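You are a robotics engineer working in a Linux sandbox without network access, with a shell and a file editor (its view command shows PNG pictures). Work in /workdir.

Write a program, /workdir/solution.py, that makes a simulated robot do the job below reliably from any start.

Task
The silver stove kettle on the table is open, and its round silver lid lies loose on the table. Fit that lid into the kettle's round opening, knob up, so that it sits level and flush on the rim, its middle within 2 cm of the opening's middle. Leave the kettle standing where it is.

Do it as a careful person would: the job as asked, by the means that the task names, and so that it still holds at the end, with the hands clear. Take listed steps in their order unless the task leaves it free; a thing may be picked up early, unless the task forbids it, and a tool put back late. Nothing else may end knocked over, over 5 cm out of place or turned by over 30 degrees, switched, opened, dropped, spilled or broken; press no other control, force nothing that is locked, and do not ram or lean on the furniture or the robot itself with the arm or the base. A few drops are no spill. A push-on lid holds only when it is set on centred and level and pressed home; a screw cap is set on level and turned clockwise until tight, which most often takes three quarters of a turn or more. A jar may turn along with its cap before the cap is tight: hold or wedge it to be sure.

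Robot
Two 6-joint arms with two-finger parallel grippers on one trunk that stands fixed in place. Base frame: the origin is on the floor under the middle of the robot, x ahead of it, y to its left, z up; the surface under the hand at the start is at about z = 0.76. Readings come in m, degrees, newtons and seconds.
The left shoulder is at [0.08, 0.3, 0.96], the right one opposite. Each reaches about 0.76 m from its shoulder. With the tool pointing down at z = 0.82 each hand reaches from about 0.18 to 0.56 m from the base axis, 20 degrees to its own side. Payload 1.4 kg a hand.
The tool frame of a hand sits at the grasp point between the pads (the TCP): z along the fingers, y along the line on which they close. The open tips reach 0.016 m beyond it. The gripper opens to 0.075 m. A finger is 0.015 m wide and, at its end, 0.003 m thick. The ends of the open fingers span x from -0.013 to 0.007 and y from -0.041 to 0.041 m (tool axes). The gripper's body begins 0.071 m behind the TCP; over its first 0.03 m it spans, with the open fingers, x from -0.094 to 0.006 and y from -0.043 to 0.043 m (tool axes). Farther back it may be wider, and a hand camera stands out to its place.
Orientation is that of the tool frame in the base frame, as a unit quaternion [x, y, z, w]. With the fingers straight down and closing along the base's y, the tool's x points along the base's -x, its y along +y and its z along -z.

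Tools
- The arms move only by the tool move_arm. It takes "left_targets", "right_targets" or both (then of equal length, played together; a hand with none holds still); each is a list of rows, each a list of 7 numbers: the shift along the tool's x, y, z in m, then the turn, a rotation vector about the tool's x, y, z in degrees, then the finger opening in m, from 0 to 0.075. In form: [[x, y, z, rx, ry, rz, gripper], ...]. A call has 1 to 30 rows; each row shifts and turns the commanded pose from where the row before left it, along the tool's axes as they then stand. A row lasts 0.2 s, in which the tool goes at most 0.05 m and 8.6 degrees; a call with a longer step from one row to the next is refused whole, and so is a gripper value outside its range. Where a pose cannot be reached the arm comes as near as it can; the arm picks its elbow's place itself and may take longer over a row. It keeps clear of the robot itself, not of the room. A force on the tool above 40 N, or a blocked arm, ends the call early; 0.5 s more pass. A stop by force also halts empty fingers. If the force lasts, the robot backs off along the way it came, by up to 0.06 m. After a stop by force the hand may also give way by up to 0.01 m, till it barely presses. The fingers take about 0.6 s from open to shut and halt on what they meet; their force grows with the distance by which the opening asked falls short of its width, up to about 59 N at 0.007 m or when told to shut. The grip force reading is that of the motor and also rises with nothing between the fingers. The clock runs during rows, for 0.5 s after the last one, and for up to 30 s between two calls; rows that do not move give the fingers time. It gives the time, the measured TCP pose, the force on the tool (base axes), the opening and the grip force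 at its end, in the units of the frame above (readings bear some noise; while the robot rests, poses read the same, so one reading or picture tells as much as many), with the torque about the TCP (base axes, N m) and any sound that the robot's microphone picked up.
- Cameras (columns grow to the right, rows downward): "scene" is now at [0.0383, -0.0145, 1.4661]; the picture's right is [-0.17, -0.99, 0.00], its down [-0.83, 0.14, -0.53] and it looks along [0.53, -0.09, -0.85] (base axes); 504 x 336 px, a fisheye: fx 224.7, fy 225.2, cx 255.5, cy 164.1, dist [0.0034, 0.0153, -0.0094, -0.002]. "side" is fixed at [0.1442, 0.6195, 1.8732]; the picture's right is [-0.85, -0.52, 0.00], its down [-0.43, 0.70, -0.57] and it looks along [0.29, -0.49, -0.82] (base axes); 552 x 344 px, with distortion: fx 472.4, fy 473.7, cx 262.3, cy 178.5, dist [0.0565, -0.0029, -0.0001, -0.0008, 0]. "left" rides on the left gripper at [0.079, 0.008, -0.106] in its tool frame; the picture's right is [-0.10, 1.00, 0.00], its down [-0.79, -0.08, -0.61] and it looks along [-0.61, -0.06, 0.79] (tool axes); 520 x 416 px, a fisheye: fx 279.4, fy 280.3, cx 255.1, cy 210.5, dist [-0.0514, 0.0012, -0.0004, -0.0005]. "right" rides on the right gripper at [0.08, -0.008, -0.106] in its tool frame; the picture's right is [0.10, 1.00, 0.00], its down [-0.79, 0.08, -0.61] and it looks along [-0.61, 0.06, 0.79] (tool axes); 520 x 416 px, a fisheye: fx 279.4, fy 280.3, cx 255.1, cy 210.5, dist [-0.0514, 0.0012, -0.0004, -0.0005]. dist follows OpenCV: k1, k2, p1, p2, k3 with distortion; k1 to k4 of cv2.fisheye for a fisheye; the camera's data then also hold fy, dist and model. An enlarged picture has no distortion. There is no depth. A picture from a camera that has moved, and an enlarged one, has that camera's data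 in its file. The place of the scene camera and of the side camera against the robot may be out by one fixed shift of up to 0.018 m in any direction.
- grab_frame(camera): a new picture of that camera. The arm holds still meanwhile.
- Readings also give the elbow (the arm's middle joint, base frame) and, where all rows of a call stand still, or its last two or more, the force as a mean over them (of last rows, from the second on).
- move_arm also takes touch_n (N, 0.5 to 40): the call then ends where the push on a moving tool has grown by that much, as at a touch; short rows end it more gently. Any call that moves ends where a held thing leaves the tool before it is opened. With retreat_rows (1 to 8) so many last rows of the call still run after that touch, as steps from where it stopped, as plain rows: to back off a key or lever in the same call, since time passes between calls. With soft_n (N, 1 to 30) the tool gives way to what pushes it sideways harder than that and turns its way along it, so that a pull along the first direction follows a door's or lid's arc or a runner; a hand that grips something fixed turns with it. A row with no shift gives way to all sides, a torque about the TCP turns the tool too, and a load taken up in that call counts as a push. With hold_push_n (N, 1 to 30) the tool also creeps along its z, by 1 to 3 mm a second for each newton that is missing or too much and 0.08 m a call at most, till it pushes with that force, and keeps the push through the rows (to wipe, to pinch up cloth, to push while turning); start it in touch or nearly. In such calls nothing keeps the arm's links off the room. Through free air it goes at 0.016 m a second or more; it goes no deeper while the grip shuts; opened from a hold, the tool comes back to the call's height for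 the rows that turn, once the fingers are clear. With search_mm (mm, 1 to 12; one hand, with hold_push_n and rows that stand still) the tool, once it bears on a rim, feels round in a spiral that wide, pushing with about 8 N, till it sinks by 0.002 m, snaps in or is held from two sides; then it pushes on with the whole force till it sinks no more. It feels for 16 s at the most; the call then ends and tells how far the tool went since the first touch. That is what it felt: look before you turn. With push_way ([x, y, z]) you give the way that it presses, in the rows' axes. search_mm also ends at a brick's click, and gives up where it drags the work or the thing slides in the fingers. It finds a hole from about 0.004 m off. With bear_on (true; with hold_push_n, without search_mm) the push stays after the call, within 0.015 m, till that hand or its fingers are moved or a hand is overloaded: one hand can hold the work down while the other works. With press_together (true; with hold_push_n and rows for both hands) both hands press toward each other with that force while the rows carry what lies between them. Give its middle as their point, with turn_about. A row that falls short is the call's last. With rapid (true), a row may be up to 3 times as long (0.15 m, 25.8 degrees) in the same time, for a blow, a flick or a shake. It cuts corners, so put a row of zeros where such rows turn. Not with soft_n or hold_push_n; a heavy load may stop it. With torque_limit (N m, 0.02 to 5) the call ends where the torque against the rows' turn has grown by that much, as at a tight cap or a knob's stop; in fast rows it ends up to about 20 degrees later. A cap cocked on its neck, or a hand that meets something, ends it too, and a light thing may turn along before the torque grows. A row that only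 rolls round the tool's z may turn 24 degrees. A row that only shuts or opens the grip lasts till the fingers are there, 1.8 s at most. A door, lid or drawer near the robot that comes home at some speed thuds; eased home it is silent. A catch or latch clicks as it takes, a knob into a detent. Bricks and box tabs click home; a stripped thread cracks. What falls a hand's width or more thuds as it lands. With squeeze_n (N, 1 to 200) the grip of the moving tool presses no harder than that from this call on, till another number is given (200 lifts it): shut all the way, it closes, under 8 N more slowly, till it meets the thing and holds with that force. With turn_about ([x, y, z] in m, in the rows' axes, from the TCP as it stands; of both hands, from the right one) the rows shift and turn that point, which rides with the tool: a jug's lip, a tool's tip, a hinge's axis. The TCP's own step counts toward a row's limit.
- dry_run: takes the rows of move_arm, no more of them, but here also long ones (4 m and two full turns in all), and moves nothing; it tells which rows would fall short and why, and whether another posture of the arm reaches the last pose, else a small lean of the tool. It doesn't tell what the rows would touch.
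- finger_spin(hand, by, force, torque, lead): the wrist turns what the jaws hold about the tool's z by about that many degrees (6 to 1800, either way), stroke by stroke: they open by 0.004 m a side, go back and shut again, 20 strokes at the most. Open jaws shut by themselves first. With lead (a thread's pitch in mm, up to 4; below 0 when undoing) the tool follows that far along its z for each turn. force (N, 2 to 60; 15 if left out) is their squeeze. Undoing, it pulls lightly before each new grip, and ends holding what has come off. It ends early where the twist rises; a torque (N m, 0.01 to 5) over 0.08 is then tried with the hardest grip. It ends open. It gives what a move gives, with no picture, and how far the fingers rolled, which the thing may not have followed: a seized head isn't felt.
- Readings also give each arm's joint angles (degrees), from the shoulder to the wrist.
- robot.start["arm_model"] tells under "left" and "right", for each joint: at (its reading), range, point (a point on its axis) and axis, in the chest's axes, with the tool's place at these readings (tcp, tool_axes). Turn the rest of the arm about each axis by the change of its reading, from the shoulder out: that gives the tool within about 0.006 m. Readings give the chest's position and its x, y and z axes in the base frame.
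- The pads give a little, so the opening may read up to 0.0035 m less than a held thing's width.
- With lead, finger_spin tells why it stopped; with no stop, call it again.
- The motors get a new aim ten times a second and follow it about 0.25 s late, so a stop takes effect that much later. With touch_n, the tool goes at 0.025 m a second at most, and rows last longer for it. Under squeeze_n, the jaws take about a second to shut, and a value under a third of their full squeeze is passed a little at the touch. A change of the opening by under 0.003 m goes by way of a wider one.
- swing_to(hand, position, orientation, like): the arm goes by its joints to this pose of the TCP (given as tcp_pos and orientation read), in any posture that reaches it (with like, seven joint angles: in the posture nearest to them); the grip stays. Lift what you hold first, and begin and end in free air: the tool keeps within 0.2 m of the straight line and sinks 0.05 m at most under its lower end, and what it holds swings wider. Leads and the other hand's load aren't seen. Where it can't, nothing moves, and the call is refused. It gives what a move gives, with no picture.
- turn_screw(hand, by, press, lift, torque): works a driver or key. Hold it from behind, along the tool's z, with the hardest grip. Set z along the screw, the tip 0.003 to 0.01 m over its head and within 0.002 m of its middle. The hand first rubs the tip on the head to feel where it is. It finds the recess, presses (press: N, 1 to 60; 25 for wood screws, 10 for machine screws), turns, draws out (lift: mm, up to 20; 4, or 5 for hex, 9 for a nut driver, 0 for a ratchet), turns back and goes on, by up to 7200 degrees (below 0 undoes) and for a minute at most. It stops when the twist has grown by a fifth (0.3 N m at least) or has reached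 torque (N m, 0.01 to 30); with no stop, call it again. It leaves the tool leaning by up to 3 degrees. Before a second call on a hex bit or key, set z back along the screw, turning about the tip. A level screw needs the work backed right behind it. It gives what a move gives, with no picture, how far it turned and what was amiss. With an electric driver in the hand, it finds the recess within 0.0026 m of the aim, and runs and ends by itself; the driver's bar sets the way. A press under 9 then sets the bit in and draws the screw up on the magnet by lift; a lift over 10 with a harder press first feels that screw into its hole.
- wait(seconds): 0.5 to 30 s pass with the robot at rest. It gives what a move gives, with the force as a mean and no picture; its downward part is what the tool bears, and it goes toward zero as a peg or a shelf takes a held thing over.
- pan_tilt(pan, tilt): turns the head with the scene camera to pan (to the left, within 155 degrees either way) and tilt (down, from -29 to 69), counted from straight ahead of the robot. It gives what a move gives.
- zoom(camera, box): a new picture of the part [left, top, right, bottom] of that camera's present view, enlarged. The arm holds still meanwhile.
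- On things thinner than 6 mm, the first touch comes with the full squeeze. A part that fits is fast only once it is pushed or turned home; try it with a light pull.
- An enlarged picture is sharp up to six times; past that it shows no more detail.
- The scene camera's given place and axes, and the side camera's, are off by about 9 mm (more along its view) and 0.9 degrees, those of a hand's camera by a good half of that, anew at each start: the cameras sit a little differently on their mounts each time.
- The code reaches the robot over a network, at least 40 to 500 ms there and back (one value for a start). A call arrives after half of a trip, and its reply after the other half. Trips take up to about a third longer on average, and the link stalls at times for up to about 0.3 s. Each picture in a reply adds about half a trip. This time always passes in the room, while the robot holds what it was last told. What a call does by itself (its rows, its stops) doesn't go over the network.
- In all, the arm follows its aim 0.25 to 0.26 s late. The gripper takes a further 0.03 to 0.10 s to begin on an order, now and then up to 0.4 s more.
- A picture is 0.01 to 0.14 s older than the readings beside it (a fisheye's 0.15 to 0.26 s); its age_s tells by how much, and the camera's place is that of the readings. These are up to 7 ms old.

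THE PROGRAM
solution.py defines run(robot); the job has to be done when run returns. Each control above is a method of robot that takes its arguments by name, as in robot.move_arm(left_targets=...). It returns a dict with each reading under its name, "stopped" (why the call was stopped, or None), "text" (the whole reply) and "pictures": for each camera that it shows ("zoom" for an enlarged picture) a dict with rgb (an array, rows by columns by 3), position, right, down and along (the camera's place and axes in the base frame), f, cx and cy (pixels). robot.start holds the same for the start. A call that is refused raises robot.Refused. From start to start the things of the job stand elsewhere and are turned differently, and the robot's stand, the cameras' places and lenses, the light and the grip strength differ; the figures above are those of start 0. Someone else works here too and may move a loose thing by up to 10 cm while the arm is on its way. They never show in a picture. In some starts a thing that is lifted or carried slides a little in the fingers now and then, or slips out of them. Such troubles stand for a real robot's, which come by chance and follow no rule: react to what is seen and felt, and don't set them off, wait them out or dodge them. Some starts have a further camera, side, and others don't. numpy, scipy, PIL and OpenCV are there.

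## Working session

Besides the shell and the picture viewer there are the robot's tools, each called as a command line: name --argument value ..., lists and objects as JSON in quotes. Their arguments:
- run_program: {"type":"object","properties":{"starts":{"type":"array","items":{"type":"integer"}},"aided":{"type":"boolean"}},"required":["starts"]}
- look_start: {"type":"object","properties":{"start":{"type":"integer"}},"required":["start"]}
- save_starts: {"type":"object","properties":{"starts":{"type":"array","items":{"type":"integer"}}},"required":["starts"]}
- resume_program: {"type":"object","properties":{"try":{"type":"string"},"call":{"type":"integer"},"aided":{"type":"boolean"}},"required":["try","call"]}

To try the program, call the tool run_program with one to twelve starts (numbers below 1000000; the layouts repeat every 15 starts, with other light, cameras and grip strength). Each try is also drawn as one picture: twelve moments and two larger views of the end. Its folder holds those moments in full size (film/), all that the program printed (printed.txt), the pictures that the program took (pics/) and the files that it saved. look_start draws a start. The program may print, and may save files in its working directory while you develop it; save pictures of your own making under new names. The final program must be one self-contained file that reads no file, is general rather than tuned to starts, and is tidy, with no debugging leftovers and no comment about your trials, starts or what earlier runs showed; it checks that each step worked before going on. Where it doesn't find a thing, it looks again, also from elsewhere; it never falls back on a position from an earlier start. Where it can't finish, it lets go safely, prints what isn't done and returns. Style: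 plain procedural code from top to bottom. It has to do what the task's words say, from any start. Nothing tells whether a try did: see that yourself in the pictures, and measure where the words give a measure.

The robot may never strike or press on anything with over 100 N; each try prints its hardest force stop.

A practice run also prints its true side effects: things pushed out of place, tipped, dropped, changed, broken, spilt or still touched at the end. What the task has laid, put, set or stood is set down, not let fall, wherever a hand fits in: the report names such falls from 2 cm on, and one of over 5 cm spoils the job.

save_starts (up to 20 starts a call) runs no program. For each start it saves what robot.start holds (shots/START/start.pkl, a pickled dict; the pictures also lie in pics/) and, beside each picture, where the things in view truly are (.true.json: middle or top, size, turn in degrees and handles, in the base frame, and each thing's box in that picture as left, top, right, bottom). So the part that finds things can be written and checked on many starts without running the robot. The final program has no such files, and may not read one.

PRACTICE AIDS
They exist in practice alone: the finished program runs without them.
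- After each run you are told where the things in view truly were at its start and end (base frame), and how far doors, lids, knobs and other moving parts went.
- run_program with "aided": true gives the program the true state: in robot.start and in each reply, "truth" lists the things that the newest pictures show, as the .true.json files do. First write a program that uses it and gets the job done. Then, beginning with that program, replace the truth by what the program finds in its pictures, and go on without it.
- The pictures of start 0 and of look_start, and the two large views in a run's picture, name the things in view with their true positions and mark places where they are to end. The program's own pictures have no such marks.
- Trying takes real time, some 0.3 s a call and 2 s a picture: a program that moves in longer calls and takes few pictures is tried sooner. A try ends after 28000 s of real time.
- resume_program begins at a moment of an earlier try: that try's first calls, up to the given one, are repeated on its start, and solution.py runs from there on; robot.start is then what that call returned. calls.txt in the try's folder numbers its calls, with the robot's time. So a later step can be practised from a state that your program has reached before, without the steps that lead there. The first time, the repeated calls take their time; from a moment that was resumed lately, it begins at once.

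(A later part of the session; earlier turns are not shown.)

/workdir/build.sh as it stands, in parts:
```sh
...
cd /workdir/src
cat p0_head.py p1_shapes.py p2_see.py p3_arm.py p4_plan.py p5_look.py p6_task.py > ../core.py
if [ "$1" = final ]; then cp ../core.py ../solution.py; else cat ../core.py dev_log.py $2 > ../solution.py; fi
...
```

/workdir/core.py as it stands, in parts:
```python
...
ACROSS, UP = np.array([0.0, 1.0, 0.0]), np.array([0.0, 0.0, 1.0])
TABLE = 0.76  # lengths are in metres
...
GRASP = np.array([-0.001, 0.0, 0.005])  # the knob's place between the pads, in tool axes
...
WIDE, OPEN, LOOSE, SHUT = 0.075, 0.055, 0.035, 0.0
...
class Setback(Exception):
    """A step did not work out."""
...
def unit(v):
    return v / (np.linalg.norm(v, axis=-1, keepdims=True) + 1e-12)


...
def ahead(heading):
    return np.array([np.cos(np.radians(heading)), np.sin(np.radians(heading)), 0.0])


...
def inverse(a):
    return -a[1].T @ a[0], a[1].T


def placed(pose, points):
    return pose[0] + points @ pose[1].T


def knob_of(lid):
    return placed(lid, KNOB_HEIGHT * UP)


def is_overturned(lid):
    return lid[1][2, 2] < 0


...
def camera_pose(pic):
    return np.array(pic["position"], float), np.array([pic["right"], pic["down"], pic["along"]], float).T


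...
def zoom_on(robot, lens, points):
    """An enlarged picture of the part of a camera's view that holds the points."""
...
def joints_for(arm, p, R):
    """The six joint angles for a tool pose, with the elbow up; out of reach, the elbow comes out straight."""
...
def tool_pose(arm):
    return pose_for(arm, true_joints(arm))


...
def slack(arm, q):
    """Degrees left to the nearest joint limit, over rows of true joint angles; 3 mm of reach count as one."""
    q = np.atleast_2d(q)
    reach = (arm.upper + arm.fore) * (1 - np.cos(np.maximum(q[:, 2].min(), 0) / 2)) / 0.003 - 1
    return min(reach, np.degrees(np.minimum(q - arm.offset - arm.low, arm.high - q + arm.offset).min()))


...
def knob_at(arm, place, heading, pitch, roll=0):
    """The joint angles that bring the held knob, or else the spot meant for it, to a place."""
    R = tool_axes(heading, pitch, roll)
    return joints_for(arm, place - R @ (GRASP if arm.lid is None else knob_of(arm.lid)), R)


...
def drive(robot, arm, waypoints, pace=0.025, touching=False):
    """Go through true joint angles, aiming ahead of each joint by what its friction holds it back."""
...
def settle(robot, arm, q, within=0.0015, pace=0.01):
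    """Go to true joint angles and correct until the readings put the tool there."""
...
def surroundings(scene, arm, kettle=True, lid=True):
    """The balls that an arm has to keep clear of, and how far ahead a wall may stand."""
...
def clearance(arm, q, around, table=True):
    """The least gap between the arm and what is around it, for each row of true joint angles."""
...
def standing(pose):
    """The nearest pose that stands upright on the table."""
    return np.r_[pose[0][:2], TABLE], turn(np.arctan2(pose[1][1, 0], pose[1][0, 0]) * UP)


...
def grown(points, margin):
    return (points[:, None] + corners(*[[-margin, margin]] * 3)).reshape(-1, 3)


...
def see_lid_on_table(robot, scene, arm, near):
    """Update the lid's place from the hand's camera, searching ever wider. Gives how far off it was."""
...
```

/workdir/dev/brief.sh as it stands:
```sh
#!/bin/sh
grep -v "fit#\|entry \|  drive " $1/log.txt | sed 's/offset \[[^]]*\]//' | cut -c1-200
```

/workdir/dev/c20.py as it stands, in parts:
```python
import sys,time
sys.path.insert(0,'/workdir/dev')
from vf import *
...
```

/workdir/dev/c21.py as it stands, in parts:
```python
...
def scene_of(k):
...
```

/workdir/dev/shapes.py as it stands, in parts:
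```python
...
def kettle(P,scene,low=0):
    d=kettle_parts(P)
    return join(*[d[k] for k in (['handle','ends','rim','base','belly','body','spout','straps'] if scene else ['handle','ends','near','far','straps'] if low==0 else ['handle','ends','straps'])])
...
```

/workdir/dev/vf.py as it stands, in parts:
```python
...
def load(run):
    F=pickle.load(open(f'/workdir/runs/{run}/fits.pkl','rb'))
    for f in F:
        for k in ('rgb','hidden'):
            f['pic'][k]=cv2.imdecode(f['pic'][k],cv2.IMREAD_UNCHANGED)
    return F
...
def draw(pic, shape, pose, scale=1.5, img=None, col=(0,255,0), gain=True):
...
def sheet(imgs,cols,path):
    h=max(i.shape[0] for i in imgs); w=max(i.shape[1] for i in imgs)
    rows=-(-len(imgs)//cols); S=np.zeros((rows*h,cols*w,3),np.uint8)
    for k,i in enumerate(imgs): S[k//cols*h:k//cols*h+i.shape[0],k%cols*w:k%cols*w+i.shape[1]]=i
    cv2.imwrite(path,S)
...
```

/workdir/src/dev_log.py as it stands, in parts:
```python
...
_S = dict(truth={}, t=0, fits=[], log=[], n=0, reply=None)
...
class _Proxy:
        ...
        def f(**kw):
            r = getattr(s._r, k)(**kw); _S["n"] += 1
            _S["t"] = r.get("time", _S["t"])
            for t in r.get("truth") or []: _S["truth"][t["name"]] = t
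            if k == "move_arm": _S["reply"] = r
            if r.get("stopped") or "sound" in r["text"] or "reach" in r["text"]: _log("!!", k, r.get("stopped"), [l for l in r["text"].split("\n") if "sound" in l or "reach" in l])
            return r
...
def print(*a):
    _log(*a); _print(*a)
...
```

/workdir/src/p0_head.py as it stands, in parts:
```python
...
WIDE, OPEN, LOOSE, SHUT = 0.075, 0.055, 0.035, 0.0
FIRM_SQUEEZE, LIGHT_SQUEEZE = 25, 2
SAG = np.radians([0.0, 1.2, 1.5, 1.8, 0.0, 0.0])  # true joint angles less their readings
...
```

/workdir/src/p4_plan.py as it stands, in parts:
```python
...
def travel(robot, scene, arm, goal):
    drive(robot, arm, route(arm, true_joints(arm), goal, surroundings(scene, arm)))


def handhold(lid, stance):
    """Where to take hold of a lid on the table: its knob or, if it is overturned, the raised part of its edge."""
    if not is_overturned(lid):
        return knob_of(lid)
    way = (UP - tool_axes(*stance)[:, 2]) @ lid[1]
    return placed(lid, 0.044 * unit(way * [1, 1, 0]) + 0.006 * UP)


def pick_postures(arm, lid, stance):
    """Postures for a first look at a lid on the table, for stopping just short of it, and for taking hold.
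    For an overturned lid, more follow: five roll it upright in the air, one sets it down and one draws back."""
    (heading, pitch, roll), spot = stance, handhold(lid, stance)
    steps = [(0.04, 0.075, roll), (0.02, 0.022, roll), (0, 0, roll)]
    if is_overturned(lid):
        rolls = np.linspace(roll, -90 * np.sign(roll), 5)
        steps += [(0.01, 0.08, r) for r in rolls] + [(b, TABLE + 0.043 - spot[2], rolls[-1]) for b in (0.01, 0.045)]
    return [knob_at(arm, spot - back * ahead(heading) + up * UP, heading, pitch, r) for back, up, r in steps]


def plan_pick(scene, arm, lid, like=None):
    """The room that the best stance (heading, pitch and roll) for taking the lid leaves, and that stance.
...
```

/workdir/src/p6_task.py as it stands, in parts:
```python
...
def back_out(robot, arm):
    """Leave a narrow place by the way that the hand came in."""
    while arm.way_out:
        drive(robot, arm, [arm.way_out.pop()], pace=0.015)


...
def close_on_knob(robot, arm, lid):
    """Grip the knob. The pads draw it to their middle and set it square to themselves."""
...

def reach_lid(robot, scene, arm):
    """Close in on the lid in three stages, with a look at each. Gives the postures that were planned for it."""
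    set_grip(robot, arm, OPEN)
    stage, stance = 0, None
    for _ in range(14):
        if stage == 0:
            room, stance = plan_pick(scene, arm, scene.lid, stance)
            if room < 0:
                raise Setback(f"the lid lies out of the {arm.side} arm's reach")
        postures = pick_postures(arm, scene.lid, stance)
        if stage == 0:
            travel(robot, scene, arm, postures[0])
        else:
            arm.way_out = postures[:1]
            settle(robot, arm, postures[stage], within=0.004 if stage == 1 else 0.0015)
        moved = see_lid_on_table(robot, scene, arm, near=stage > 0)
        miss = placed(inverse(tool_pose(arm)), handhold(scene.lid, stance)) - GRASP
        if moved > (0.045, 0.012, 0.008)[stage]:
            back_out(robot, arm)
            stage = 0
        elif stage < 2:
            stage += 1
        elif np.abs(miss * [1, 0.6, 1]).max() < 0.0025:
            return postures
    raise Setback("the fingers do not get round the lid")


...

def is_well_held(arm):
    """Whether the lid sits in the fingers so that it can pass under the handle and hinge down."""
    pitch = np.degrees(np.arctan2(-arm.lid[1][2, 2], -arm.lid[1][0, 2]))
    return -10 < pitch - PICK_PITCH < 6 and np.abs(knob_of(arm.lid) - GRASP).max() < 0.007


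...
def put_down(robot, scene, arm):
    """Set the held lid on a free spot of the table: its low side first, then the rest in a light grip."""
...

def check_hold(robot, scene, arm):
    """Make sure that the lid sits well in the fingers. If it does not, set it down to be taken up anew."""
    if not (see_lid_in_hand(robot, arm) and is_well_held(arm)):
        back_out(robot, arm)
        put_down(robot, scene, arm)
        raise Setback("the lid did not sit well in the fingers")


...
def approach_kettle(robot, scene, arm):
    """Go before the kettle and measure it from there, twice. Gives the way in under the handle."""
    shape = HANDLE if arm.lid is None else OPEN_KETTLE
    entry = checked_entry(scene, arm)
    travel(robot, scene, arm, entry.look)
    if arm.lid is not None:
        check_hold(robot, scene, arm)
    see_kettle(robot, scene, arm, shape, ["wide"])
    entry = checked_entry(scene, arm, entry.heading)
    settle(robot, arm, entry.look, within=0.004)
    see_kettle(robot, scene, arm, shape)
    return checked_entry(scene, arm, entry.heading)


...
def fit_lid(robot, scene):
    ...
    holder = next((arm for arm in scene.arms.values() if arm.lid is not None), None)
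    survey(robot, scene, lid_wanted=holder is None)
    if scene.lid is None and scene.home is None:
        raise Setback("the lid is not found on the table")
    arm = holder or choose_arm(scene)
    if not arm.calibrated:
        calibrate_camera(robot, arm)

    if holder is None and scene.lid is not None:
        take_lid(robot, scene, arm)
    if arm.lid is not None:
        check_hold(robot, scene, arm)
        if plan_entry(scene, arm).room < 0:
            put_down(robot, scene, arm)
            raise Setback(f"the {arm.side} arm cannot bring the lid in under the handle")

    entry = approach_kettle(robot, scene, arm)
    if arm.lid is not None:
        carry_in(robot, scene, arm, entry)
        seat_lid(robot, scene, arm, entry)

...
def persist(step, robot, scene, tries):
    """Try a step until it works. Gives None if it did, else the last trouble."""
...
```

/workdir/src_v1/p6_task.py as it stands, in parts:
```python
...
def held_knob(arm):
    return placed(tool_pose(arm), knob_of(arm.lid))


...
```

View /workdir/v/f.png

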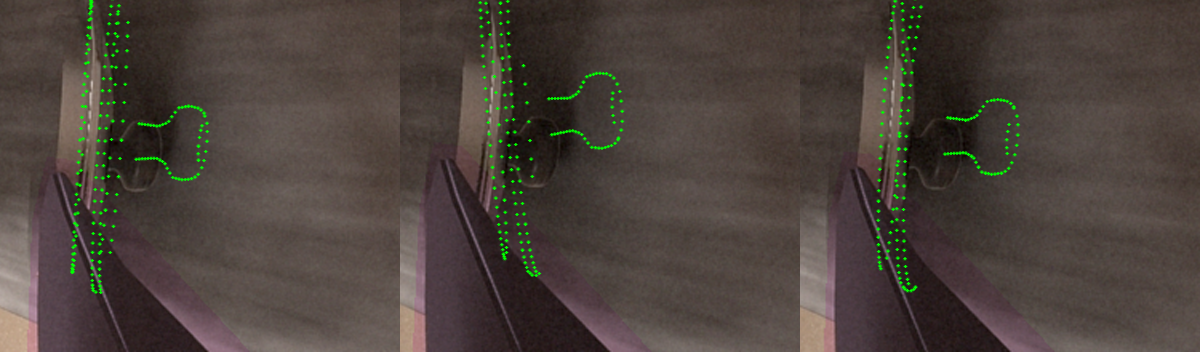

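```bash
cd /workdir && cat > dev/ed.py <<'E'
def edit(p,*pairs):
    p='/workdir/src/'+p; s=open(p).read()
    for a,b in pairs:
        assert s.count(a)==1,(p,a,s.count(a))
        s=s.replace(a,b)
    open(p,'w').write(s)
def between(p,a,b):
    s=open('/workdir/src/'+p).read(); return s[s.index(a):s.index(b)]
E
python3 - <<'E'
import sys; sys.path.insert(0,'/workdir/dev')
from ed import *
edit('p4_plan.py',
(between('p4_plan.py','    steps = [(0.04, 0.075, roll)','    return [knob_at(arm, spot'),
'''    if is_overturned(lid):
        rolls = np.linspace(roll, -90 * np.sign(roll), 5)
        steps = ([(-0.05, 0.12, roll), (0.04, 0.022, roll), (0, 0, roll)] + [(0.01, 0.08, r) for r in rolls]
                 + [(back, TABLE + 0.041 - spot[2], rolls[-1]) for back in (0.01, 0.05)])
    else:
        steps = [(0.04, 0.075, roll), (0.02, 0.022, roll), (0, 0, roll)]
'''),
('0.044 * unit(way','0.041 * unit(way'))
edit('p6_task.py',
(between('p6_task.py','def reach_lid(','def is_well_held'),
'''def checked_pick(scene, arm, like):
    room, stance = plan_pick(scene, arm, scene.lid, like)
    if room < 0:
        raise Setback(f"the {arm.side} arm has no way to the lid")
    return stance


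def take_lid(robot, scene, arm):
    """Close in on the knob in three stages, with a look at each, and lift the lid."""
    set_grip(robot, arm, OPEN)
    stage, stance = 0, None
    for _ in range(14):
        if stage == 0:
            stance = checked_pick(scene, arm, stance)
        postures = pick_postures(arm, scene.lid, stance)
        if stage == 0:
            travel(robot, scene, arm, postures[0])
        else:
            arm.way_out = postures[:1]
            settle(robot, arm, postures[stage], within=0.004 if stage == 1 else 0.0015)
        moved = see_lid_on_table(robot, scene, arm, near=stage > 0)
        miss = placed(inverse(tool_pose(arm)), knob_of(scene.lid)) - GRASP
        if moved > (0.045, 0.012, 0.008)[stage]:
            back_out(robot, arm)
            stage = 0
        elif stage < 2:
            stage += 1
        elif np.abs(miss * [1, 0.6, 1]).max() < 0.0025:
            if scene.home is None:
                scene.home = standing(scene.lid)[0]
            close_on_knob(robot, arm, scene.lid)
            scene.lid, (p, R) = None, tool_pose(arm)
            drive(robot, arm, [joints_for(arm, p + 0.035 * UP, R)], pace=0.008)
            arm.way_out = []
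            return
    raise Setback("the fingers do not get round the knob")


def turn_over(robot, scene, arm):
    """Pinch an overturned lid by its edge, roll it upright, set it down and slide the lower finger out."""
    set_grip(robot, arm, OPEN)
    stance = None
    for _ in range(4):
        stance = checked_pick(scene, arm, stance)
        travel(robot, scene, arm, pick_postures(arm, scene.lid, stance)[0])
        if see_lid_on_table(robot, scene, arm, near=False) < 0.012:
            break
    look, short, pinch, *rolling, down, away = pick_postures(arm, scene.lid, stance)
    arm.way_out = [look, short]
    drive(robot, arm, [short], pace=0.015)
    settle(robot, arm, pinch, within=0.003)
    try:
        set_grip(robot, arm, SHUT)
        if not 0.005 < arm.width < 0.022:
            raise Setback("the fingers missed the lid's edge")
        arm.way_out = []
        drive(robot, arm, rolling, pace=0.02)
        arm.way_out = [rolling[-1], away]
        drive(robot, arm, [down], pace=0.008, touching=True)
    finally:
        set_grip(robot, arm, OPEN)
    back_out(robot, arm)


'''),
('''    if holder is None and scene.lid is not None:
        take_lid''','''    if holder is None and scene.lid is not None:
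        if is_overturned(scene.lid):
            turn_over(robot, scene, arm)
            raise Setback("the lid lay upside down")
        take_lid'''))
E
cat > src/x8.py <<'E'
_set_grip = set_grip
def set_grip(robot, arm, *a):
    _set_grip(robot, arm, *a)
    lens = robot.grab_frame(camera="scene")["pictures"]["scene"]
    lens = dict(lens, name="scene", pose=camera_pose(lens))
    pic = zoom_on(robot, lens, grown(tool_pose(arm)[0][None], 0.1))
    own = robot.grab_frame(camera=arm.side)["pictures"][arm.side]
    _S["k"] = _S.get("k", 0) + 1
    cv2.imwrite("g%02d_s.png" % _S["k"], pic["rgb"][..., ::-1]); cv2.imwrite("g%02d_h.png" % _S["k"], own["rgb"][..., ::-1])
def resume(robot, scene, *rest):
    robot.start = dict(robot.start, pictures={"scene": 1})
    trouble = persist(fit_lid, robot, scene, tries=2)
    persist(stand_down, robot, scene, tries=3)
    print(trouble)
E
python3 dev/mkresume.py src/x8.py 049_start51:26
```

```text
049_start51 26 survey
```

resume_program --try "049_start51" --call 26

```text
start 51: the program ran to its end; ended at 274 s after 108 calls; force stops 0; side effects: none; picture: runs/052_start51/film.png
truly, at the start (base frame, m): stove kettle lid middle [0.589, -0.074, 0.778], turned 168.0 degrees; stove kettle middle [0.503, 0.262, 0.872], turned 108.0 degrees; teapot lid middle [0.74, -0.031, 0.78], turned 90.0 degrees
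truly, at the end (base frame, m): stove kettle lid middle [0.497, 0.277, 0.897], turned -41.0 degrees; stove kettle middle [0.503, 0.262, 0.872], turned 108.0 degrees
Setback: the lid lay upside down.
None
```

```bash
cd /workdir && d=$(ls -d runs/* | tail -1); sed 's/offset \[[^]]*\]//' $d/log.txt | grep -v "KETTLE_FROM\|SMALL_LID\|entry" | cut -c1-140 | head -44; ls $d
```

```text
  0.0 fit_lid call 0
  0.0 survey call 0
 74.3    fit#3 call 4 LID_FROM_ABOVE 0.40 [206.9 -70.7  -1.2] [-0.   0.2 -0. ]
 74.3    fit#5 call 4 LID_FROM_ABOVE 0.47 [125.2 370.9   0.1] [ 0.1 -0.1 -0. ]
 74.3    fit#6 call 5 LID_FROM_ABOVE 0.19 [-3.6  2.7 -0.6] [-0.2  0.3  0. ]
 74.3    fit#7 call 5 LID_FROM_BELOW 0.64 [-94.8  61.    1.2] [ 0.4 -0.1 78.7]
 74.3    fit#8 call 6 LID_FROM_BELOW 0.73 [-2.2 -0.3  2.8] [ 0.4 -0.1 -0.7]
 74.3  pick left room -2.0 [-40.  25.  60.] lid [443.1  90.8 795. ] downhill 78
 74.3  pick right room 9.3 [ 65.  25. -90.] lid [443.1  90.8 795. ] downhill 78
 74.3    fit#9 call 7 fingers 0.90 [-3.7 -0.9  2.2] [-0.5 -0.1 -0. ]
 74.3 turn_over call 7
 92.0  grip (0.055,) 0.055 0.0 None
 92.0  pick right room 9.3 [ 65.  25. -90.] lid [443.1  90.8 795. ] downhill 78
102.7    drive r 1 miss [-0.9 -0.   2.7] F [-1.9, -2.4, 0.6]
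102.7    fit#10 call 14 LID_FROM_BELOW 0.61 [-37.8  16.8   0. ] [ 3.7 -0.7 -5.5]
102.7  on table: moved 44 knob in tool [-41.5 166.7  48.9]  None
102.7  pick right room 9.6 [ 85.  25. -75.] lid [402.5  92.4 794.7] downhill 71
106.1    drive r 1 miss [ 0.   0.5 -1. ] F [0.4, 3.6, -1.9]
106.1    fit#11 call 16 LID_FROM_BELOW 0.62 [-1.3 -1.7 -4.2] [-0.5  0.4 -2.2]
106.1  on table: moved 5 knob in tool [ 40.6 160.9  46.5]  None
110.8    drive r 1 miss [ 0.4  0.7 -0.5] F [0.2, 0.8, 2.7]
113.0    drive r 1 miss [ 0.5  2.7 -0.5] F [-2.0, -2.1, 2.6]
117.3  grip (0.0,) 0.0118 23.4 None
129.3    drive r 5 miss [-0.1  0.5 -4. ] F [-0.1, 0.0, 1.7]
133.0    drive r 1 miss [ 0.8 -0.8  8.4] F [-1.7, -1.3, 3.7]
135.1  grip (0.055,) 0.0548 0.1 None
138.8    drive r 1 miss [ 1.4 -0.9  0.3] F [3.7, 2.7, -5.8]
141.7    drive r 1 miss [ 0.4 -0.4  1.1] F [0.9, -0.8, -1.3]
141.7 Setback: the lid lay upside down.
141.7 fit_lid call 31
147.8    drive r 1 miss [-4.  -0.9  1.7] F [3.0, -2.2, 2.3]
147.8 survey call 32
149.2    fit#15 call 36 LID_FROM_ABOVE 0.72 [-124.    47.1    1.9] [-0.  -0.1 -0. ]
149.2    fit#16 call 37 LID_FROM_ABOVE 0.83 [-1.5 -0.9  2.6] [-0.3  0.   0. ]
149.2 take_lid call 37
160.8  grip (0.055,) 0.0554 0.0 None
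168.7    drive l 2 miss [ 0.1 -0.4 -1.2] F [-1.8, 2.8, 0.8]
168.7    fit#18 call 43 LID_FROM_SIDE 0.72 [-17.3   0.9  -0.3] [-0.4 -1.2 -0. ]
168.7  on table: moved 18 knob in tool [42.2 -7.5 69.7]  None
172.4    drive l 1 miss [ 0.9 -0.8  0.8] F [0.1, 0.9, 3.0]
172.4    fit#19 call 45 LID_FROM_SIDE 0.65 [-0.2 -0.8 -0.6] [1.3 0.4 0. ]
172.4  on table: moved 2 knob in tool [ 5.  -0.3 35.2]  None
175.7    drive l 1 miss [-0.4  0.5  1. ] F [-2.3, 2.3, 1.7]
175.7    fit#20 call 47 LID_FROM_SIDE 0.76 [-1.2  0.9  0. ] [-0.4  1.5 -0. ]
calls.txt
film
film.png
fits.pkl
g01_h.png
g01_s.png
g02_h.png
g02_s.png
g03_h.png
g03_s.png
g04_h.png
g04_s.png
g05_h.png
g05_s.png
g06_h.png
g06_s.png
g07_h.png
g07_s.png
log.txt
pics
printed.txt
solution.py
states.pkl
```

```bash
cd /workdir && python3 - <<'E'
import sys
sys.path.insert(0,'/workdir/dev')
from vf import *
F=load('052_start51')
def g(n): 
    im=cv2.imread(f'/workdir/runs/052_start51/{n}.png').astype(np.float32); im=(255*(im/255)**0.7).astype(np.uint8); return cv2.resize(im,(400,int(400*im.shape[0]/im.shape[1])))
d=lambda f: cv2.resize(draw(f['pic'],C.LID_FROM_BELOW,f['pose'],1),(400,360))
sheet([d(F[10]),g('g02_s'),g('g03_s'),d(F[11]),g('g02_h'),g('g03_h')],3,'/workdir/v/f.png')
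E
```

```text
(no output)
```

View /workdir/v/f.png

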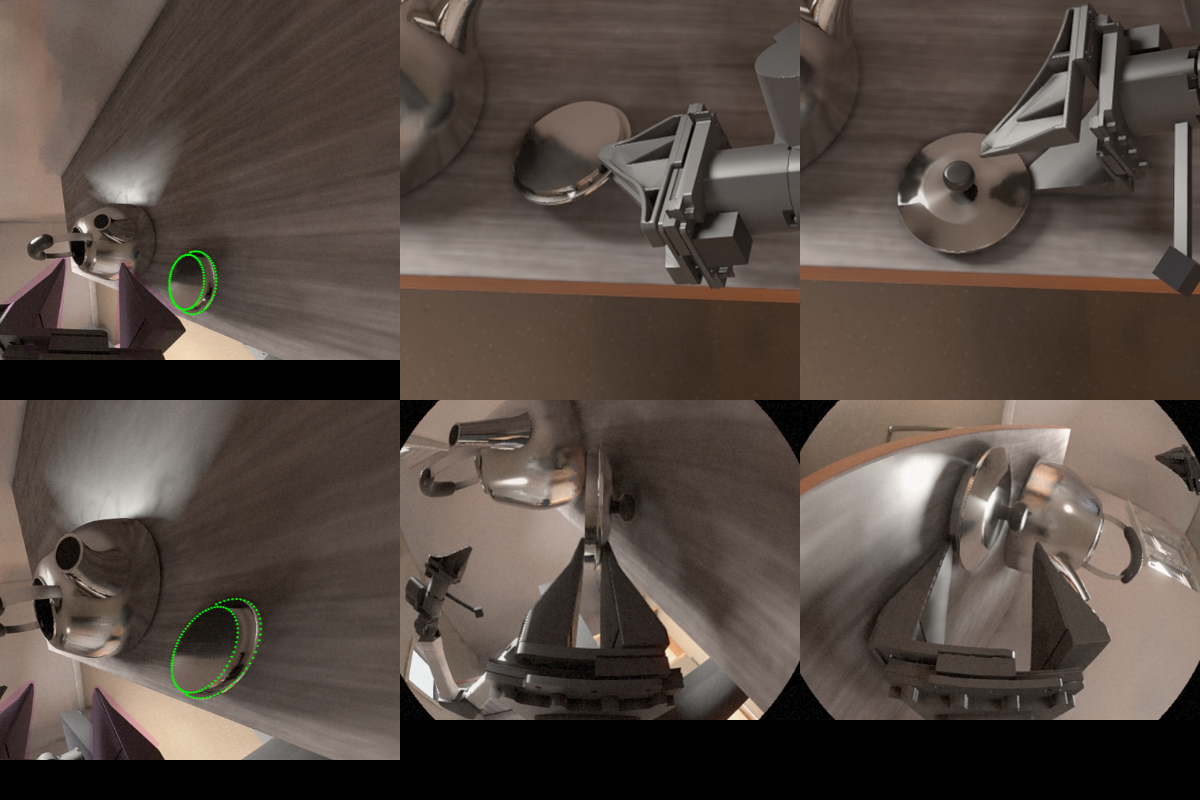

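```bash
cd /workdir && python3 - <<'E'
import sys; sys.path.insert(0,'/workdir/dev')
from ed import *
edit('p0_head.py',('FIRM_SQUEEZE, LIGHT_SQUEEZE = 25, 2','HARD_SQUEEZE, FIRM_SQUEEZE, LIGHT_SQUEEZE = 45, 25, 2'))
edit('p6_task.py',('''        set_grip(robot, arm, SHUT)
        if not 0.005''','''        set_grip(robot, arm, SHUT, HARD_SQUEEZE)
        if not 0.005'''),
('''def is_well_held(arm):''','''def is_well_held(arm, play):'''),
('.max() < 0.007','.max() < play'),
('def check_hold(robot, scene, arm):','def check_hold(robot, scene, arm, play=0.007):'),
('is_well_held(arm)):','is_well_held(arm, play)):'),
('''    if arm.lid is not None:
        check_hold(robot, scene, arm)
        if plan_entry''','''    if arm.lid is not None:
        check_hold(robot, scene, arm, play=0.005)
        if plan_entry'''))
E
cat > src/x9.py <<'E'
_check_hold = check_hold
def check_hold(robot, scene, arm, play=0.007):
    if "tipped" in _S:
        if _S.get("short"): 
            put_down(robot, scene, arm); raise KeyboardInterrupt
        return _check_hold(robot, scene, arm, play)
    _S["tipped"] = 1
    rng = np.random.default_rng(int(1e6 * abs(held_knob(arm)[0])))
    best = None
    for _ in range(300):
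        p = scene.home + rng.uniform(0, 0.5) * (scene.kettle[0] - scene.home) + [0.02, 0, 0.066]
        p[0] = max(p[0], 0.44)
        h, r = rng.uniform(-90, 90), rng.choice([-1, 1]) * 128
        q = np.array([knob_at(arm, p + 0.05 * UP, h, 25, 0), knob_at(arm, p + 0.05 * UP, h, 25, r / 2), knob_at(arm, p + 0.05 * UP, h, 25, r), knob_at(arm, p, h, 25, r)])
        m = min(slack(arm, q), 400 * clearance(arm, q, surroundings(scene, arm), table=False).min(), 400 * (np.linalg.norm((p - scene.kettle[0])[:2]) - 0.18))
        if best is None or m > best[0]: best = m, q
        if m > 2: break
    travel(robot, scene, arm, best[1][0])
    drive(robot, arm, best[1][1:], pace=0.02)
    arm.lid = None
    set_grip(robot, arm, OPEN)
    arm.way_out = [best[1][0], best[1][2]]
    raise Setback("tipped on purpose %.1f" % best[0])
_persist = persist
def persist(step, robot, scene, tries):
    return _persist(step, robot, scene, min(tries, 5))
E
./build.sh dev x9.py
```

```text
(no output)
```

run_program --starts '[0,1,2,3,4,5,6,7,9,11]' --aided true

```text
start 0: the program ran to its end; ended at 184 s after 92 calls; force stops 0; side effects: none; picture: runs/053_start0/film.png
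truly, at the start (base frame, m): stove kettle lid middle [0.558, -0.102, 0.778], turned -11.0 degrees; stove kettle middle [0.62, 0.188, 0.872], turned -9.0 degrees; teapot lid middle [0.74, -0.091, 0.78], turned 90.0 degrees
truly, at the end (base frame, m): stove kettle lid middle [0.636, 0.185, 0.897], turned 11.0 degrees; stove kettle middle [0.62, 0.188, 0.872], turned -9.0 degrees
Setback: tipped on purpose 3.2.
Done: the lid sits flush on the kettle.

start 1: the program ran to its end; ended at 208 s after 107 calls; force stops 0; side effects: none; picture: runs/053_start1/film.png
truly, at the start (base frame, m): stove kettle lid middle [0.399, -0.033, 0.778], turned 42.0 degrees; stove kettle middle [0.53, 0.203, 0.872], turned -32.0 degrees; teapot lid middle [0.64, -0.077, 0.78], turned 90.0 degrees
truly, at the end (base frame, m): stove kettle lid middle [0.543, 0.194, 0.897], turned 44.0 degrees; stove kettle middle [0.53, 0.203, 0.872], turned -32.0 degrees
Setback: tipped on purpose 14.1.
Done: the lid sits flush on the kettle.

start 2: the program ran to its end; ended at 232 s after 116 calls; force stops 0; side effects: none; picture: runs/053_start2/film.png
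truly, at the start (base frame, m): stove kettle lid middle [0.423, -0.201, 0.778], turned 3.0 degrees; stove kettle middle [0.588, 0.092, 0.872], turned -82.0 degrees; teapot lid middle [0.589, -0.24, 0.78], turned 90.0 degrees
truly, at the end (base frame, m): stove kettle lid middle [0.589, 0.076, 0.897], turned -59.0 degrees; stove kettle middle [0.588, 0.092, 0.872], turned -82.0 degrees; teapot lid middle [0.589, -0.24, 0.78], turned 90.0 degrees
Setback: tipped on purpose 12.6.
Done: the lid sits flush on the kettle.

start 3: the program ran to its end; ended at 207 s after 111 calls; force stops 0; side effects: none; picture: runs/053_start3/film.png
truly, at the start (base frame, m): stove kettle lid middle [0.426, -0.263, 0.778], turned 33.0 degrees; stove kettle middle [0.516, -0.02, 0.872], turned 99.0 degrees; teapot lid middle [0.669, -0.24, 0.78], turned 90.0 degrees
truly, at the end (base frame, m): stove kettle lid middle [0.512, -0.004, 0.897], turned -22.0 degrees; stove kettle middle [0.516, -0.02, 0.872], turned 99.0 degrees
Setback: the lid slipped out of the fingers.
Setback: the lid slipped out of the fingers.
Done: the lid sits flush on the kettle.

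start 4: the program ran to its end; ended at 188 s after 97 calls; force stops 0; side effects: none; picture: runs/053_start4/film.png
truly, at the start (base frame, m): stove kettle lid middle [0.42, -0.054, 0.778], turned 175.0 degrees; stove kettle middle [0.511, 0.164, 0.872], turned 167.0 degrees; teapot lid middle [0.594, -0.19, 0.78], turned 90.0 degrees
truly, at the end (base frame, m): stove kettle lid middle [0.495, 0.167, 0.897], turned -83.0 degrees; stove kettle middle [0.511, 0.164, 0.872], turned 167.0 degrees; teapot lid middle [0.594, -0.19, 0.78], turned 90.0 degrees
Setback: tipped on purpose 9.1.
Done: the lid sits flush on the kettle.

start 5: the program ran to its end; ended at 204 s after 107 calls; force stops 0; side effects: none; picture: runs/053_start5/film.png
truly, at the start (base frame, m): stove kettle lid middle [0.464, -0.192, 0.778], turned -101.0 degrees; stove kettle middle [0.483, 0.089, 0.872], turned -110.0 degrees; teapot lid middle [0.721, -0.19, 0.78], turned 90.0 degrees
truly, at the end (base frame, m): stove kettle lid middle [0.476, 0.073, 0.897], turned 157.0 degrees; stove kettle middle [0.483, 0.088, 0.872], turned -110.0 degrees
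Setback: tipped on purpose 2.3.
Done: the lid sits flush on the kettle.

start 6: the program ran to its end; ended at 191 s after 99 calls; force stops 0; side effects: none; picture: runs/053_start6/film.png
truly, at the start (base frame, m): stove kettle lid middle [0.589, -0.074, 0.778], turned 168.0 degrees; stove kettle middle [0.503, 0.262, 0.872], turned 108.0 degrees; teapot lid middle [0.74, -0.031, 0.78], turned 90.0 degrees
truly, at the end (base frame, m): stove kettle lid middle [0.497, 0.278, 0.897], turned -169.0 degrees; stove kettle middle [0.503, 0.262, 0.872], turned 108.0 degrees
Setback: tipped on purpose 14.0.
Done: the lid sits flush on the kettle.

start 7: the program ran to its end; ended at 239 s after 88 calls; force stops 0; side effects: none; picture: runs/053_start7/film.png
truly, at the start (base frame, m): stove kettle lid middle [0.462, 0.064, 0.778], turned -87.0 degrees; stove kettle middle [0.46, 0.28, 0.872], turned 81.0 degrees
truly, at the end (base frame, m): stove kettle lid middle [0.534, 0.16, 0.778], turned -178.0 degrees; stove kettle middle [0.46, 0.28, 0.872], turned 81.0 degrees
Setback: tipped on purpose 4.9.
Setback: the right arm cannot reach.
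Setback: the right arm cannot reach.
Setback: the right arm cannot reach.
Setback: the right arm cannot reach.
Not done: the lid is not fitted, as the right arm cannot reach.

start 9: the program ran to its end; ended at 383 s after 173 calls; force stops 0; side effects: none; picture: runs/053_start9/film.png
truly, at the start (base frame, m): stove kettle lid middle [0.503, -0.072, 0.778], turned 41.0 degrees; stove kettle middle [0.527, 0.219, 0.872], turned 65.0 degrees; teapot lid middle [0.74, -0.107, 0.78], turned 90.0 degrees
truly, at the end (base frame, m): stove kettle lid middle [0.533, 0.234, 0.897], turned 13.0 degrees; stove kettle middle [0.527, 0.219, 0.872], turned 66.0 degrees
Setback: tipped on purpose 23.3.
Setback: the lid slipped out of the fingers.
Setback: the lid slipped out of the fingers.
Setback: the lid slipped out of the fingers.
Done: the lid sits flush on the kettle.

start 11: the program ran to its end; ended at 202 s after 91 calls; force stops 0; side effects: none; picture: runs/053_start11/film.png
truly, at the start (base frame, m): stove kettle lid middle [0.506, 0.077, 0.778], turned 86.0 degrees; stove kettle middle [0.588, 0.283, 0.872], turned -175.0 degrees; teapot lid middle [0.64, 0.004, 0.78], turned 90.0 degrees
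truly, at the end (base frame, m): stove kettle lid middle [0.57, 0.283, 0.897], turned -142.0 degrees; stove kettle middle [0.588, 0.283, 0.872], turned -175.0 degrees
Setback: tipped on purpose 7.2.
Done: the lid sits flush on the kettle.
```

```bash
cd /workdir && sed 's/offset \[[^]]*\]//' runs/053_start7/log.txt | grep -v "KETTLE_FROM\|SMALL_LID\|  drive" | cut -c1-150 | sed -n 22,62p; grep "on table" runs/053_start7/log.txt | cut -c1-150; sh dev/brief.sh runs/053_start9 | grep "in hand\|Setback\|!!\|take_lid" | cut -c1-110
```

```text
 87.6    fit#14 call 34 LID_FROM_ABOVE 0.88 [-1.5 -0.9  1.6] [ 0.1 -0.6  0. ]
 87.6  entry left h -24 p 7 room 5.8 merit -0.51
 87.6  entry right h 15 p 4 room 4.2 merit -0.81
 87.6    fit#16 call 35 fingers 0.91 [ 4.1 -8.2 -4. ] [ 0.1 -0.1 -0.1]
 87.6 take_lid call 35
100.3  grip (0.055,) 0.055 0.0 (array([121.9, -93.2,  33. ]), 0)
109.2    fit#17 call 39 LID_FROM_SIDE 0.60 [ -9.8 -14.2 -39.3] [-2.7  6.  -0. ]
109.2  on table: moved 42 knob in tool [74.2  6.3 97.6]  [[0.534, 0.16, 0.793]]
113.6    fit#18 call 41 LID_FROM_SIDE 0.68 [3.  5.6 1.6] [-1.1  0.2  0. ]
113.6  on table: moved 7 knob in tool [-3.3 -2.7 39.8]  [[0.534, 0.16, 0.793]]
113.6 Setback: the right arm cannot reach.
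113.6 fit_lid call 41
125.6 survey call 44
126.9    fit#22 call 48 LID_FROM_ABOVE 0.86 [-15.4 120.6   0.6] [ 0.  -0.1 -0. ]
126.9    fit#23 call 49 LID_FROM_ABOVE 0.88 [-1.3 -0.9  1.4] [ 0.1 -0.6  0. ]
126.9  entry left h -24 p 7 room 5.8 merit -0.51
126.9  entry right h 15 p 4 room 4.2 merit -0.81
126.9 take_lid call 49
137.8  grip (0.055,) 0.055 0.1 (array([122.3, -92.6,  33. ]), 0)
146.5    fit#25 call 53 LID_FROM_SIDE 0.67 [20.6  9.5 -1.5] [-0.4  1.4  0. ]
146.5  on table: moved 24 knob in tool [ 25.9 -22.5  94.7]  [[0.534, 0.16, 0.793]]
152.0    fit#26 call 56 LID_FROM_SIDE 0.67 [ 2.  -0.1  1.6] [ 0.1 -0.5  0. ]
152.0  on table: moved 2 knob in tool [ 1.3 -1.6 33.2]  [[0.534, 0.16, 0.793]]
152.0 Setback: the right arm cannot reach.
152.0 fit_lid call 56
164.0 survey call 59
165.3    fit#30 call 63 LID_FROM_ABOVE 0.86 [-15.5 120.6   0.6] [ 0.  -0.1  0. ]
165.3    fit#31 call 64 LID_FROM_ABOVE 0.88 [-1.3 -0.9  1.5] [ 0.1 -0.6  0. ]
165.3  entry left h -24 p 7 room 5.8 merit -0.51
165.3  entry right h 15 p 4 room 4.2 merit -0.81
165.3 take_lid call 64
176.1  grip (0.055,) 0.055 0.0 (array([122.1, -92.9,  33. ]), 0)
185.1    fit#33 call 68 LID_FROM_SIDE 0.67 [24.2 12.6 -1.5] [-0.1  0.3 -0. ]
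185.1  on table: moved 27 knob in tool [ 17.9 -27.5  94.3]  [[0.534, 0.16, 0.793]]
190.5    fit#34 call 71 LID_FROM_SIDE 0.68 [ 3.  -0.5  1.3] [-0.  -0.6  0. ]
190.5  on table: moved 3 knob in tool [ 1.4 -1.9 31.4]  [[0.534, 0.16, 0.793]]
190.5 Setback: the right arm cannot reach.
190.5 fit_lid call 71
202.6 survey call 74
204.0    fit#38 call 78 LID_FROM_ABOVE 0.86 [-15.5 120.6   0.6] [ 0.  -0.1  0. ]
204.0    fit#39 call 79 LID_FROM_ABOVE 0.88 [-1.4 -0.9  1.6] [ 0.  -0.6  0. ]
 39.9  on table: moved 21 knob in tool [44.3 14.9 95.4] offset [-0.  -0.4  0.9  2.6  0.1 -0.6] [[0.462, 0.064, 0.793]]
 43.9  on table: moved 3 knob in tool [ 1.9  1.1 37.3] offset [-0.  -0.2  0.9  2.2  0.7 -0.3] [[0.462, 0.064, 0.793]]
 47.0  on table: moved 1 knob in tool [-1.3  0.2  4.1] offset [-0.  -0.1  1.1  2.5  1.  -0.5] [[0.462, 0.064, 0.793]]
109.2  on table: moved 42 knob in tool [74.2  6.3 97.6] offset [ 0.  -1.1 -0.4  0.4 -0.6  1.2] [[0.534, 0.16, 0.793]]
113.6  on table: moved 7 knob in tool [-3.3 -2.7 39.8] offset [ 0.  -0.3 -0.6 -0.9  0.2  1.4] [[0.534, 0.16, 0.793]]
146.5  on table: moved 24 knob in tool [ 25.9 -22.5  94.7] offset [ 0.  -0.  -0.8 -1.8  0.1  2.1] [[0.534, 0.16, 0.793]]
152.0  on table: moved 2 knob in tool [ 1.3 -1.6 33.2] offset [ 0.   0.1 -0.8 -1.7  0.3  1.9] [[0.534, 0.16, 0.793]]
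185.1  on table: moved 27 knob in tool [ 17.9 -27.5  94.3] offset [ 0.1  0.  -0.8 -1.8  0.2  2. ] [[0.534, 0.16, 0.793]]
190.5  on table: moved 3 knob in tool [ 1.4 -1.9 31.4] offset [ 0.1  0.  -0.7 -1.6  0.5  1.7] [[0.534, 0.16, 0.793]]
222.9  on table: moved 26 knob in tool [ 27.5 -21.1  98.4] offset [ 0.1 -0.  -0.8 -1.7  0.2  2. ] [[0.534, 0.16, 0.793]]
226.8  on table: moved 2 knob in tool [ 2.1 -2.6 35.7] offset [ 0.1 -0.1 -0.6 -1.3  0.5  1.5] [[0.534, 0.16, 0.793]]
 19.3 take_lid call 12
 76.1 Setback: tipped on purpose 23.3.
 97.3 take_lid call 42
137.6  in hand: knob [ 0.4 -0.1  3.6] pitch 38.9 roll -0.7 w 0.022
143.4 !! move_arm stopped in row 11 (left hand): the held thing left the tool; the commanded pose is now the m
143.4 Setback: the lid slipped out of the fingers.
151.8 take_lid call 64
190.1  in hand: knob [-1.4  0.   5. ] pitch 37.6 roll 0.9 w 0.022
195.5 !! move_arm stopped in row 9 (left hand): the held thing left the tool; the commanded pose is now the me
195.5 Setback: the lid slipped out of the fingers.
202.3 take_lid call 85
236.5  in hand: knob [-0.5  0.   5.4] pitch 37.9 roll 0.0 w 0.008
241.4 !! move_arm stopped in row 1 (left hand): the held thing left the tool; the commanded pose is now the me
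241.4 Setback: the lid slipped out of the fingers.
249.8 take_lid call 104
281.2  in hand: knob [-0.4 -0.   3.4] pitch 38.1 roll -0.2 w 0.022
289.5  in hand: knob [-0.6  0.1  3.6] pitch 38.1 roll 0.1 w 0.022
304.1  in hand: knob [-0.4  0.1  4.2] pitch 37.4 roll 0.0 w 0.022
```

```bash
cd /workdir && cat > dev/c22.py <<'E'
import sys; sys.path.insert(0,'/workdir/dev')
from c21 import *
def rooms(scene,lid):
    out={}
    for pitch in (38,55,70):
        best=[]
        for arm in scene.arms.values():
            around=C.surroundings(scene,arm,lid=False); b=-99
            for h in range(-110,111,10):
                q=np.array(C.pick_postures(arm,lid,(h,pitch,0)))
                b=max(b,min(C.slack(arm,q)-3,300*(C.clearance(arm,q,around,table=False).min()-0.012),15))
            best.append(b)
        out[pitch]=max(best)
    return out
def job(k):
    scene=scene_of(k); rng=np.random.default_rng(k); R=[]
    for kind in (0,1):
        n=0
        while n<24:
            if kind==0: p=scene.home+0.1*C.ahead(rng.uniform(0,360))*rng.uniform(0.5,1)
            else: p=scene.home+rng.uniform(0,1.3)*(scene.kettle[0]-scene.home)+np.r_[rng.normal(0,0.07,2),0]-[0.02,0,0]
            if np.linalg.norm(p-scene.kettle[0])<0.15 or p[0]<0.36 or any(np.linalg.norm(p-o)<0.1 for o in scene.others): continue
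            n+=1; r=rooms(scene,(p,np.eye(3))); R.append((kind,k,*p[:2],r[38],r[55],r[70]))
    return R
if __name__=='__main__':
    with Pool(2) as P: R=np.array(sum(P.map(job,range(15)),[]))
    for kind in (0,1):
        A=R[R[:,0]==kind]
        print(kind,len(A),'38: <0 %d <4 %d'%((A[:,4]<0).sum(),(A[:,4]<4).sum()),'any: <0 %d <4 %d'%((A[:,4:].max(1)<0).sum(),(A[:,4:].max(1)<4).sum()))
    np.set_printoptions(precision=2); print(R[R[:,4]<1][:40])
E
python3 dev/c22.py
```

```text
0 360 38: <0 7 <4 12 any: <0 7 <4 12
1 360 38: <0 20 <4 32 any: <0 20 <4 32
[[  1.     0.     0.69   0.04  -4.    -4.    -4.  ]
 [  1.     3.     0.68   0.03  -3.85  -6.03 -11.39]
 [  1.     3.     0.6   -0.14  -3.36  -3.9   -4.35]
 [  1.     4.     0.68   0.32  -8.11  -8.75  -6.67]
 [  1.     6.     0.59   0.14  -4.    -4.    -4.  ]
 [  1.     6.     0.58   0.12  -1.62  -3.16  -4.  ]
 [  1.     6.     0.6    0.11  -0.25  -1.86  -3.61]
 [  1.     6.     0.59   0.12  -1.82  -2.59  -4.  ]
 [  0.     7.     0.55   0.07  -1.17  -4.    -4.  ]
 [  0.     7.     0.55   0.06  -0.74  -4.    -4.  ]
 [  1.     7.     0.55   0.08   0.08  -4.    -4.  ]
 [  1.     7.     0.6    0.16  -4.    -4.    -4.  ]
 [  1.     8.     0.69   0.18  -4.    -4.    -4.  ]
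 [  1.     9.     0.65   0.11   0.76  -1.08  -4.  ]
 [  1.     9.     0.67   0.15  -3.32  -4.    -4.  ]
 [  1.    11.     0.67   0.11   0.26  -4.    -4.  ]
 [  1.    11.     0.76   0.26  -4.    -4.    -4.  ]
 [  1.    12.     0.75   0.12  -8.82  -5.85  -4.  ]
 [  1.    12.     0.68   0.22  -7.36  -5.99  -6.68]
 [  0.    13.     0.6    0.03  -3.59  -4.    -4.  ]
 [  0.    13.     0.6   -0.07  -2.94  -4.    -4.  ]
 [  0.    13.     0.59  -0.03  -0.64  -4.    -4.  ]
 [  0.    13.     0.59  -0.    -1.32  -4.    -4.  ]
 [  0.    13.     0.6    0.02  -4.    -4.    -4.  ]
 [  1.    13.     0.6    0.14  -3.22  -4.    -4.  ]
 [  1.    13.     0.63   0.03  -4.    -4.    -4.  ]
 [  1.    13.     0.67   0.32  -4.    -4.    -4.  ]
 [  1.    13.     0.62   0.11  -4.    -4.    -4.  ]
 [  1.    13.     0.61  -0.02  -4.    -4.    -4.  ]
 [  1.    13.     0.6    0.03  -3.09  -4.    -4.  ]]
```

```bash
cd /workdir && python3 - <<'E'
import sys,pickle; sys.path.insert(0,'/workdir')
import core as C, numpy as np
np.set_printoptions(precision=1,suppress=True,linewidth=200)
S=pickle.load(open('runs/053_start7/states.pkl','rb'))
k=[k for k,v in S.items() if v[0]=='take_lid'][-1]
scene,arm=pickle.loads(S[k][1])[:2]
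print(1000*scene.lid[0],1000*scene.kettle[0],scene.wall)
for shift in ([0,0,0],[.024,.012,0]):
  lid=(scene.lid[0]+shift,scene.lid[1])
  for a in scene.arms.values():
    around=C.surroundings(scene,a,lid=False)
    for pitch in (38,35):
        rows=[]
        for h in range(-110,111,5):
            q=np.array(C.pick_postures(a,lid,(h,pitch,0)))
            rows.append((h,C.slack(a,q),1000*C.clearance(a,q,around,table=False).min()))
        rows=np.array(rows); r=np.minimum(rows[:,1]-3,0.3*(rows[:,2]-12))
        print(shift,a.side,pitch,rows[np.argsort(-r)[:3]].tolist().__repr__()[:0],rows[np.argsort(-r)[:3]].round(1).tolist())
E
```

```text
[523.1 149.6 760. ] [453.3 287.  760. ] 0.734802590004267
[0, 0, 0] left 38  [[60.0, 10.0, 12.7], [50.0, 23.6, 12.4], [55.0, 16.8, 12.3]]
[0, 0, 0] left 35  [[60.0, 9.5, 11.6], [55.0, 16.6, 10.4], [50.0, 24.0, 9.8]]
[0, 0, 0] right 38  [[80.0, 7.5, 18.6], [75.0, 10.2, 16.5], [85.0, 4.3, 20.9]]
[0, 0, 0] right 35  [[85.0, 6.9, 23.3], [80.0, 10.2, 20.4], [75.0, 13.1, 17.7]]
[0.024, 0.012, 0] left 38  [[60.0, 7.2, 16.0], [55.0, 14.1, 14.3], [50.0, 21.0, 12.0]]
[0.024, 0.012, 0] left 35  [[60.0, 6.9, 16.0], [55.0, 14.2, 14.8], [50.0, 21.7, 12.3]]
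[0.024, 0.012, 0] right 38  [[65.0, 5.8, 17.4], [60.0, 7.3, 16.0], [70.0, 3.8, 19.1]]
[0.024, 0.012, 0] right 35  [[70.0, 6.8, 19.1], [65.0, 8.8, 17.4], [75.0, 4.3, 20.9]]
```

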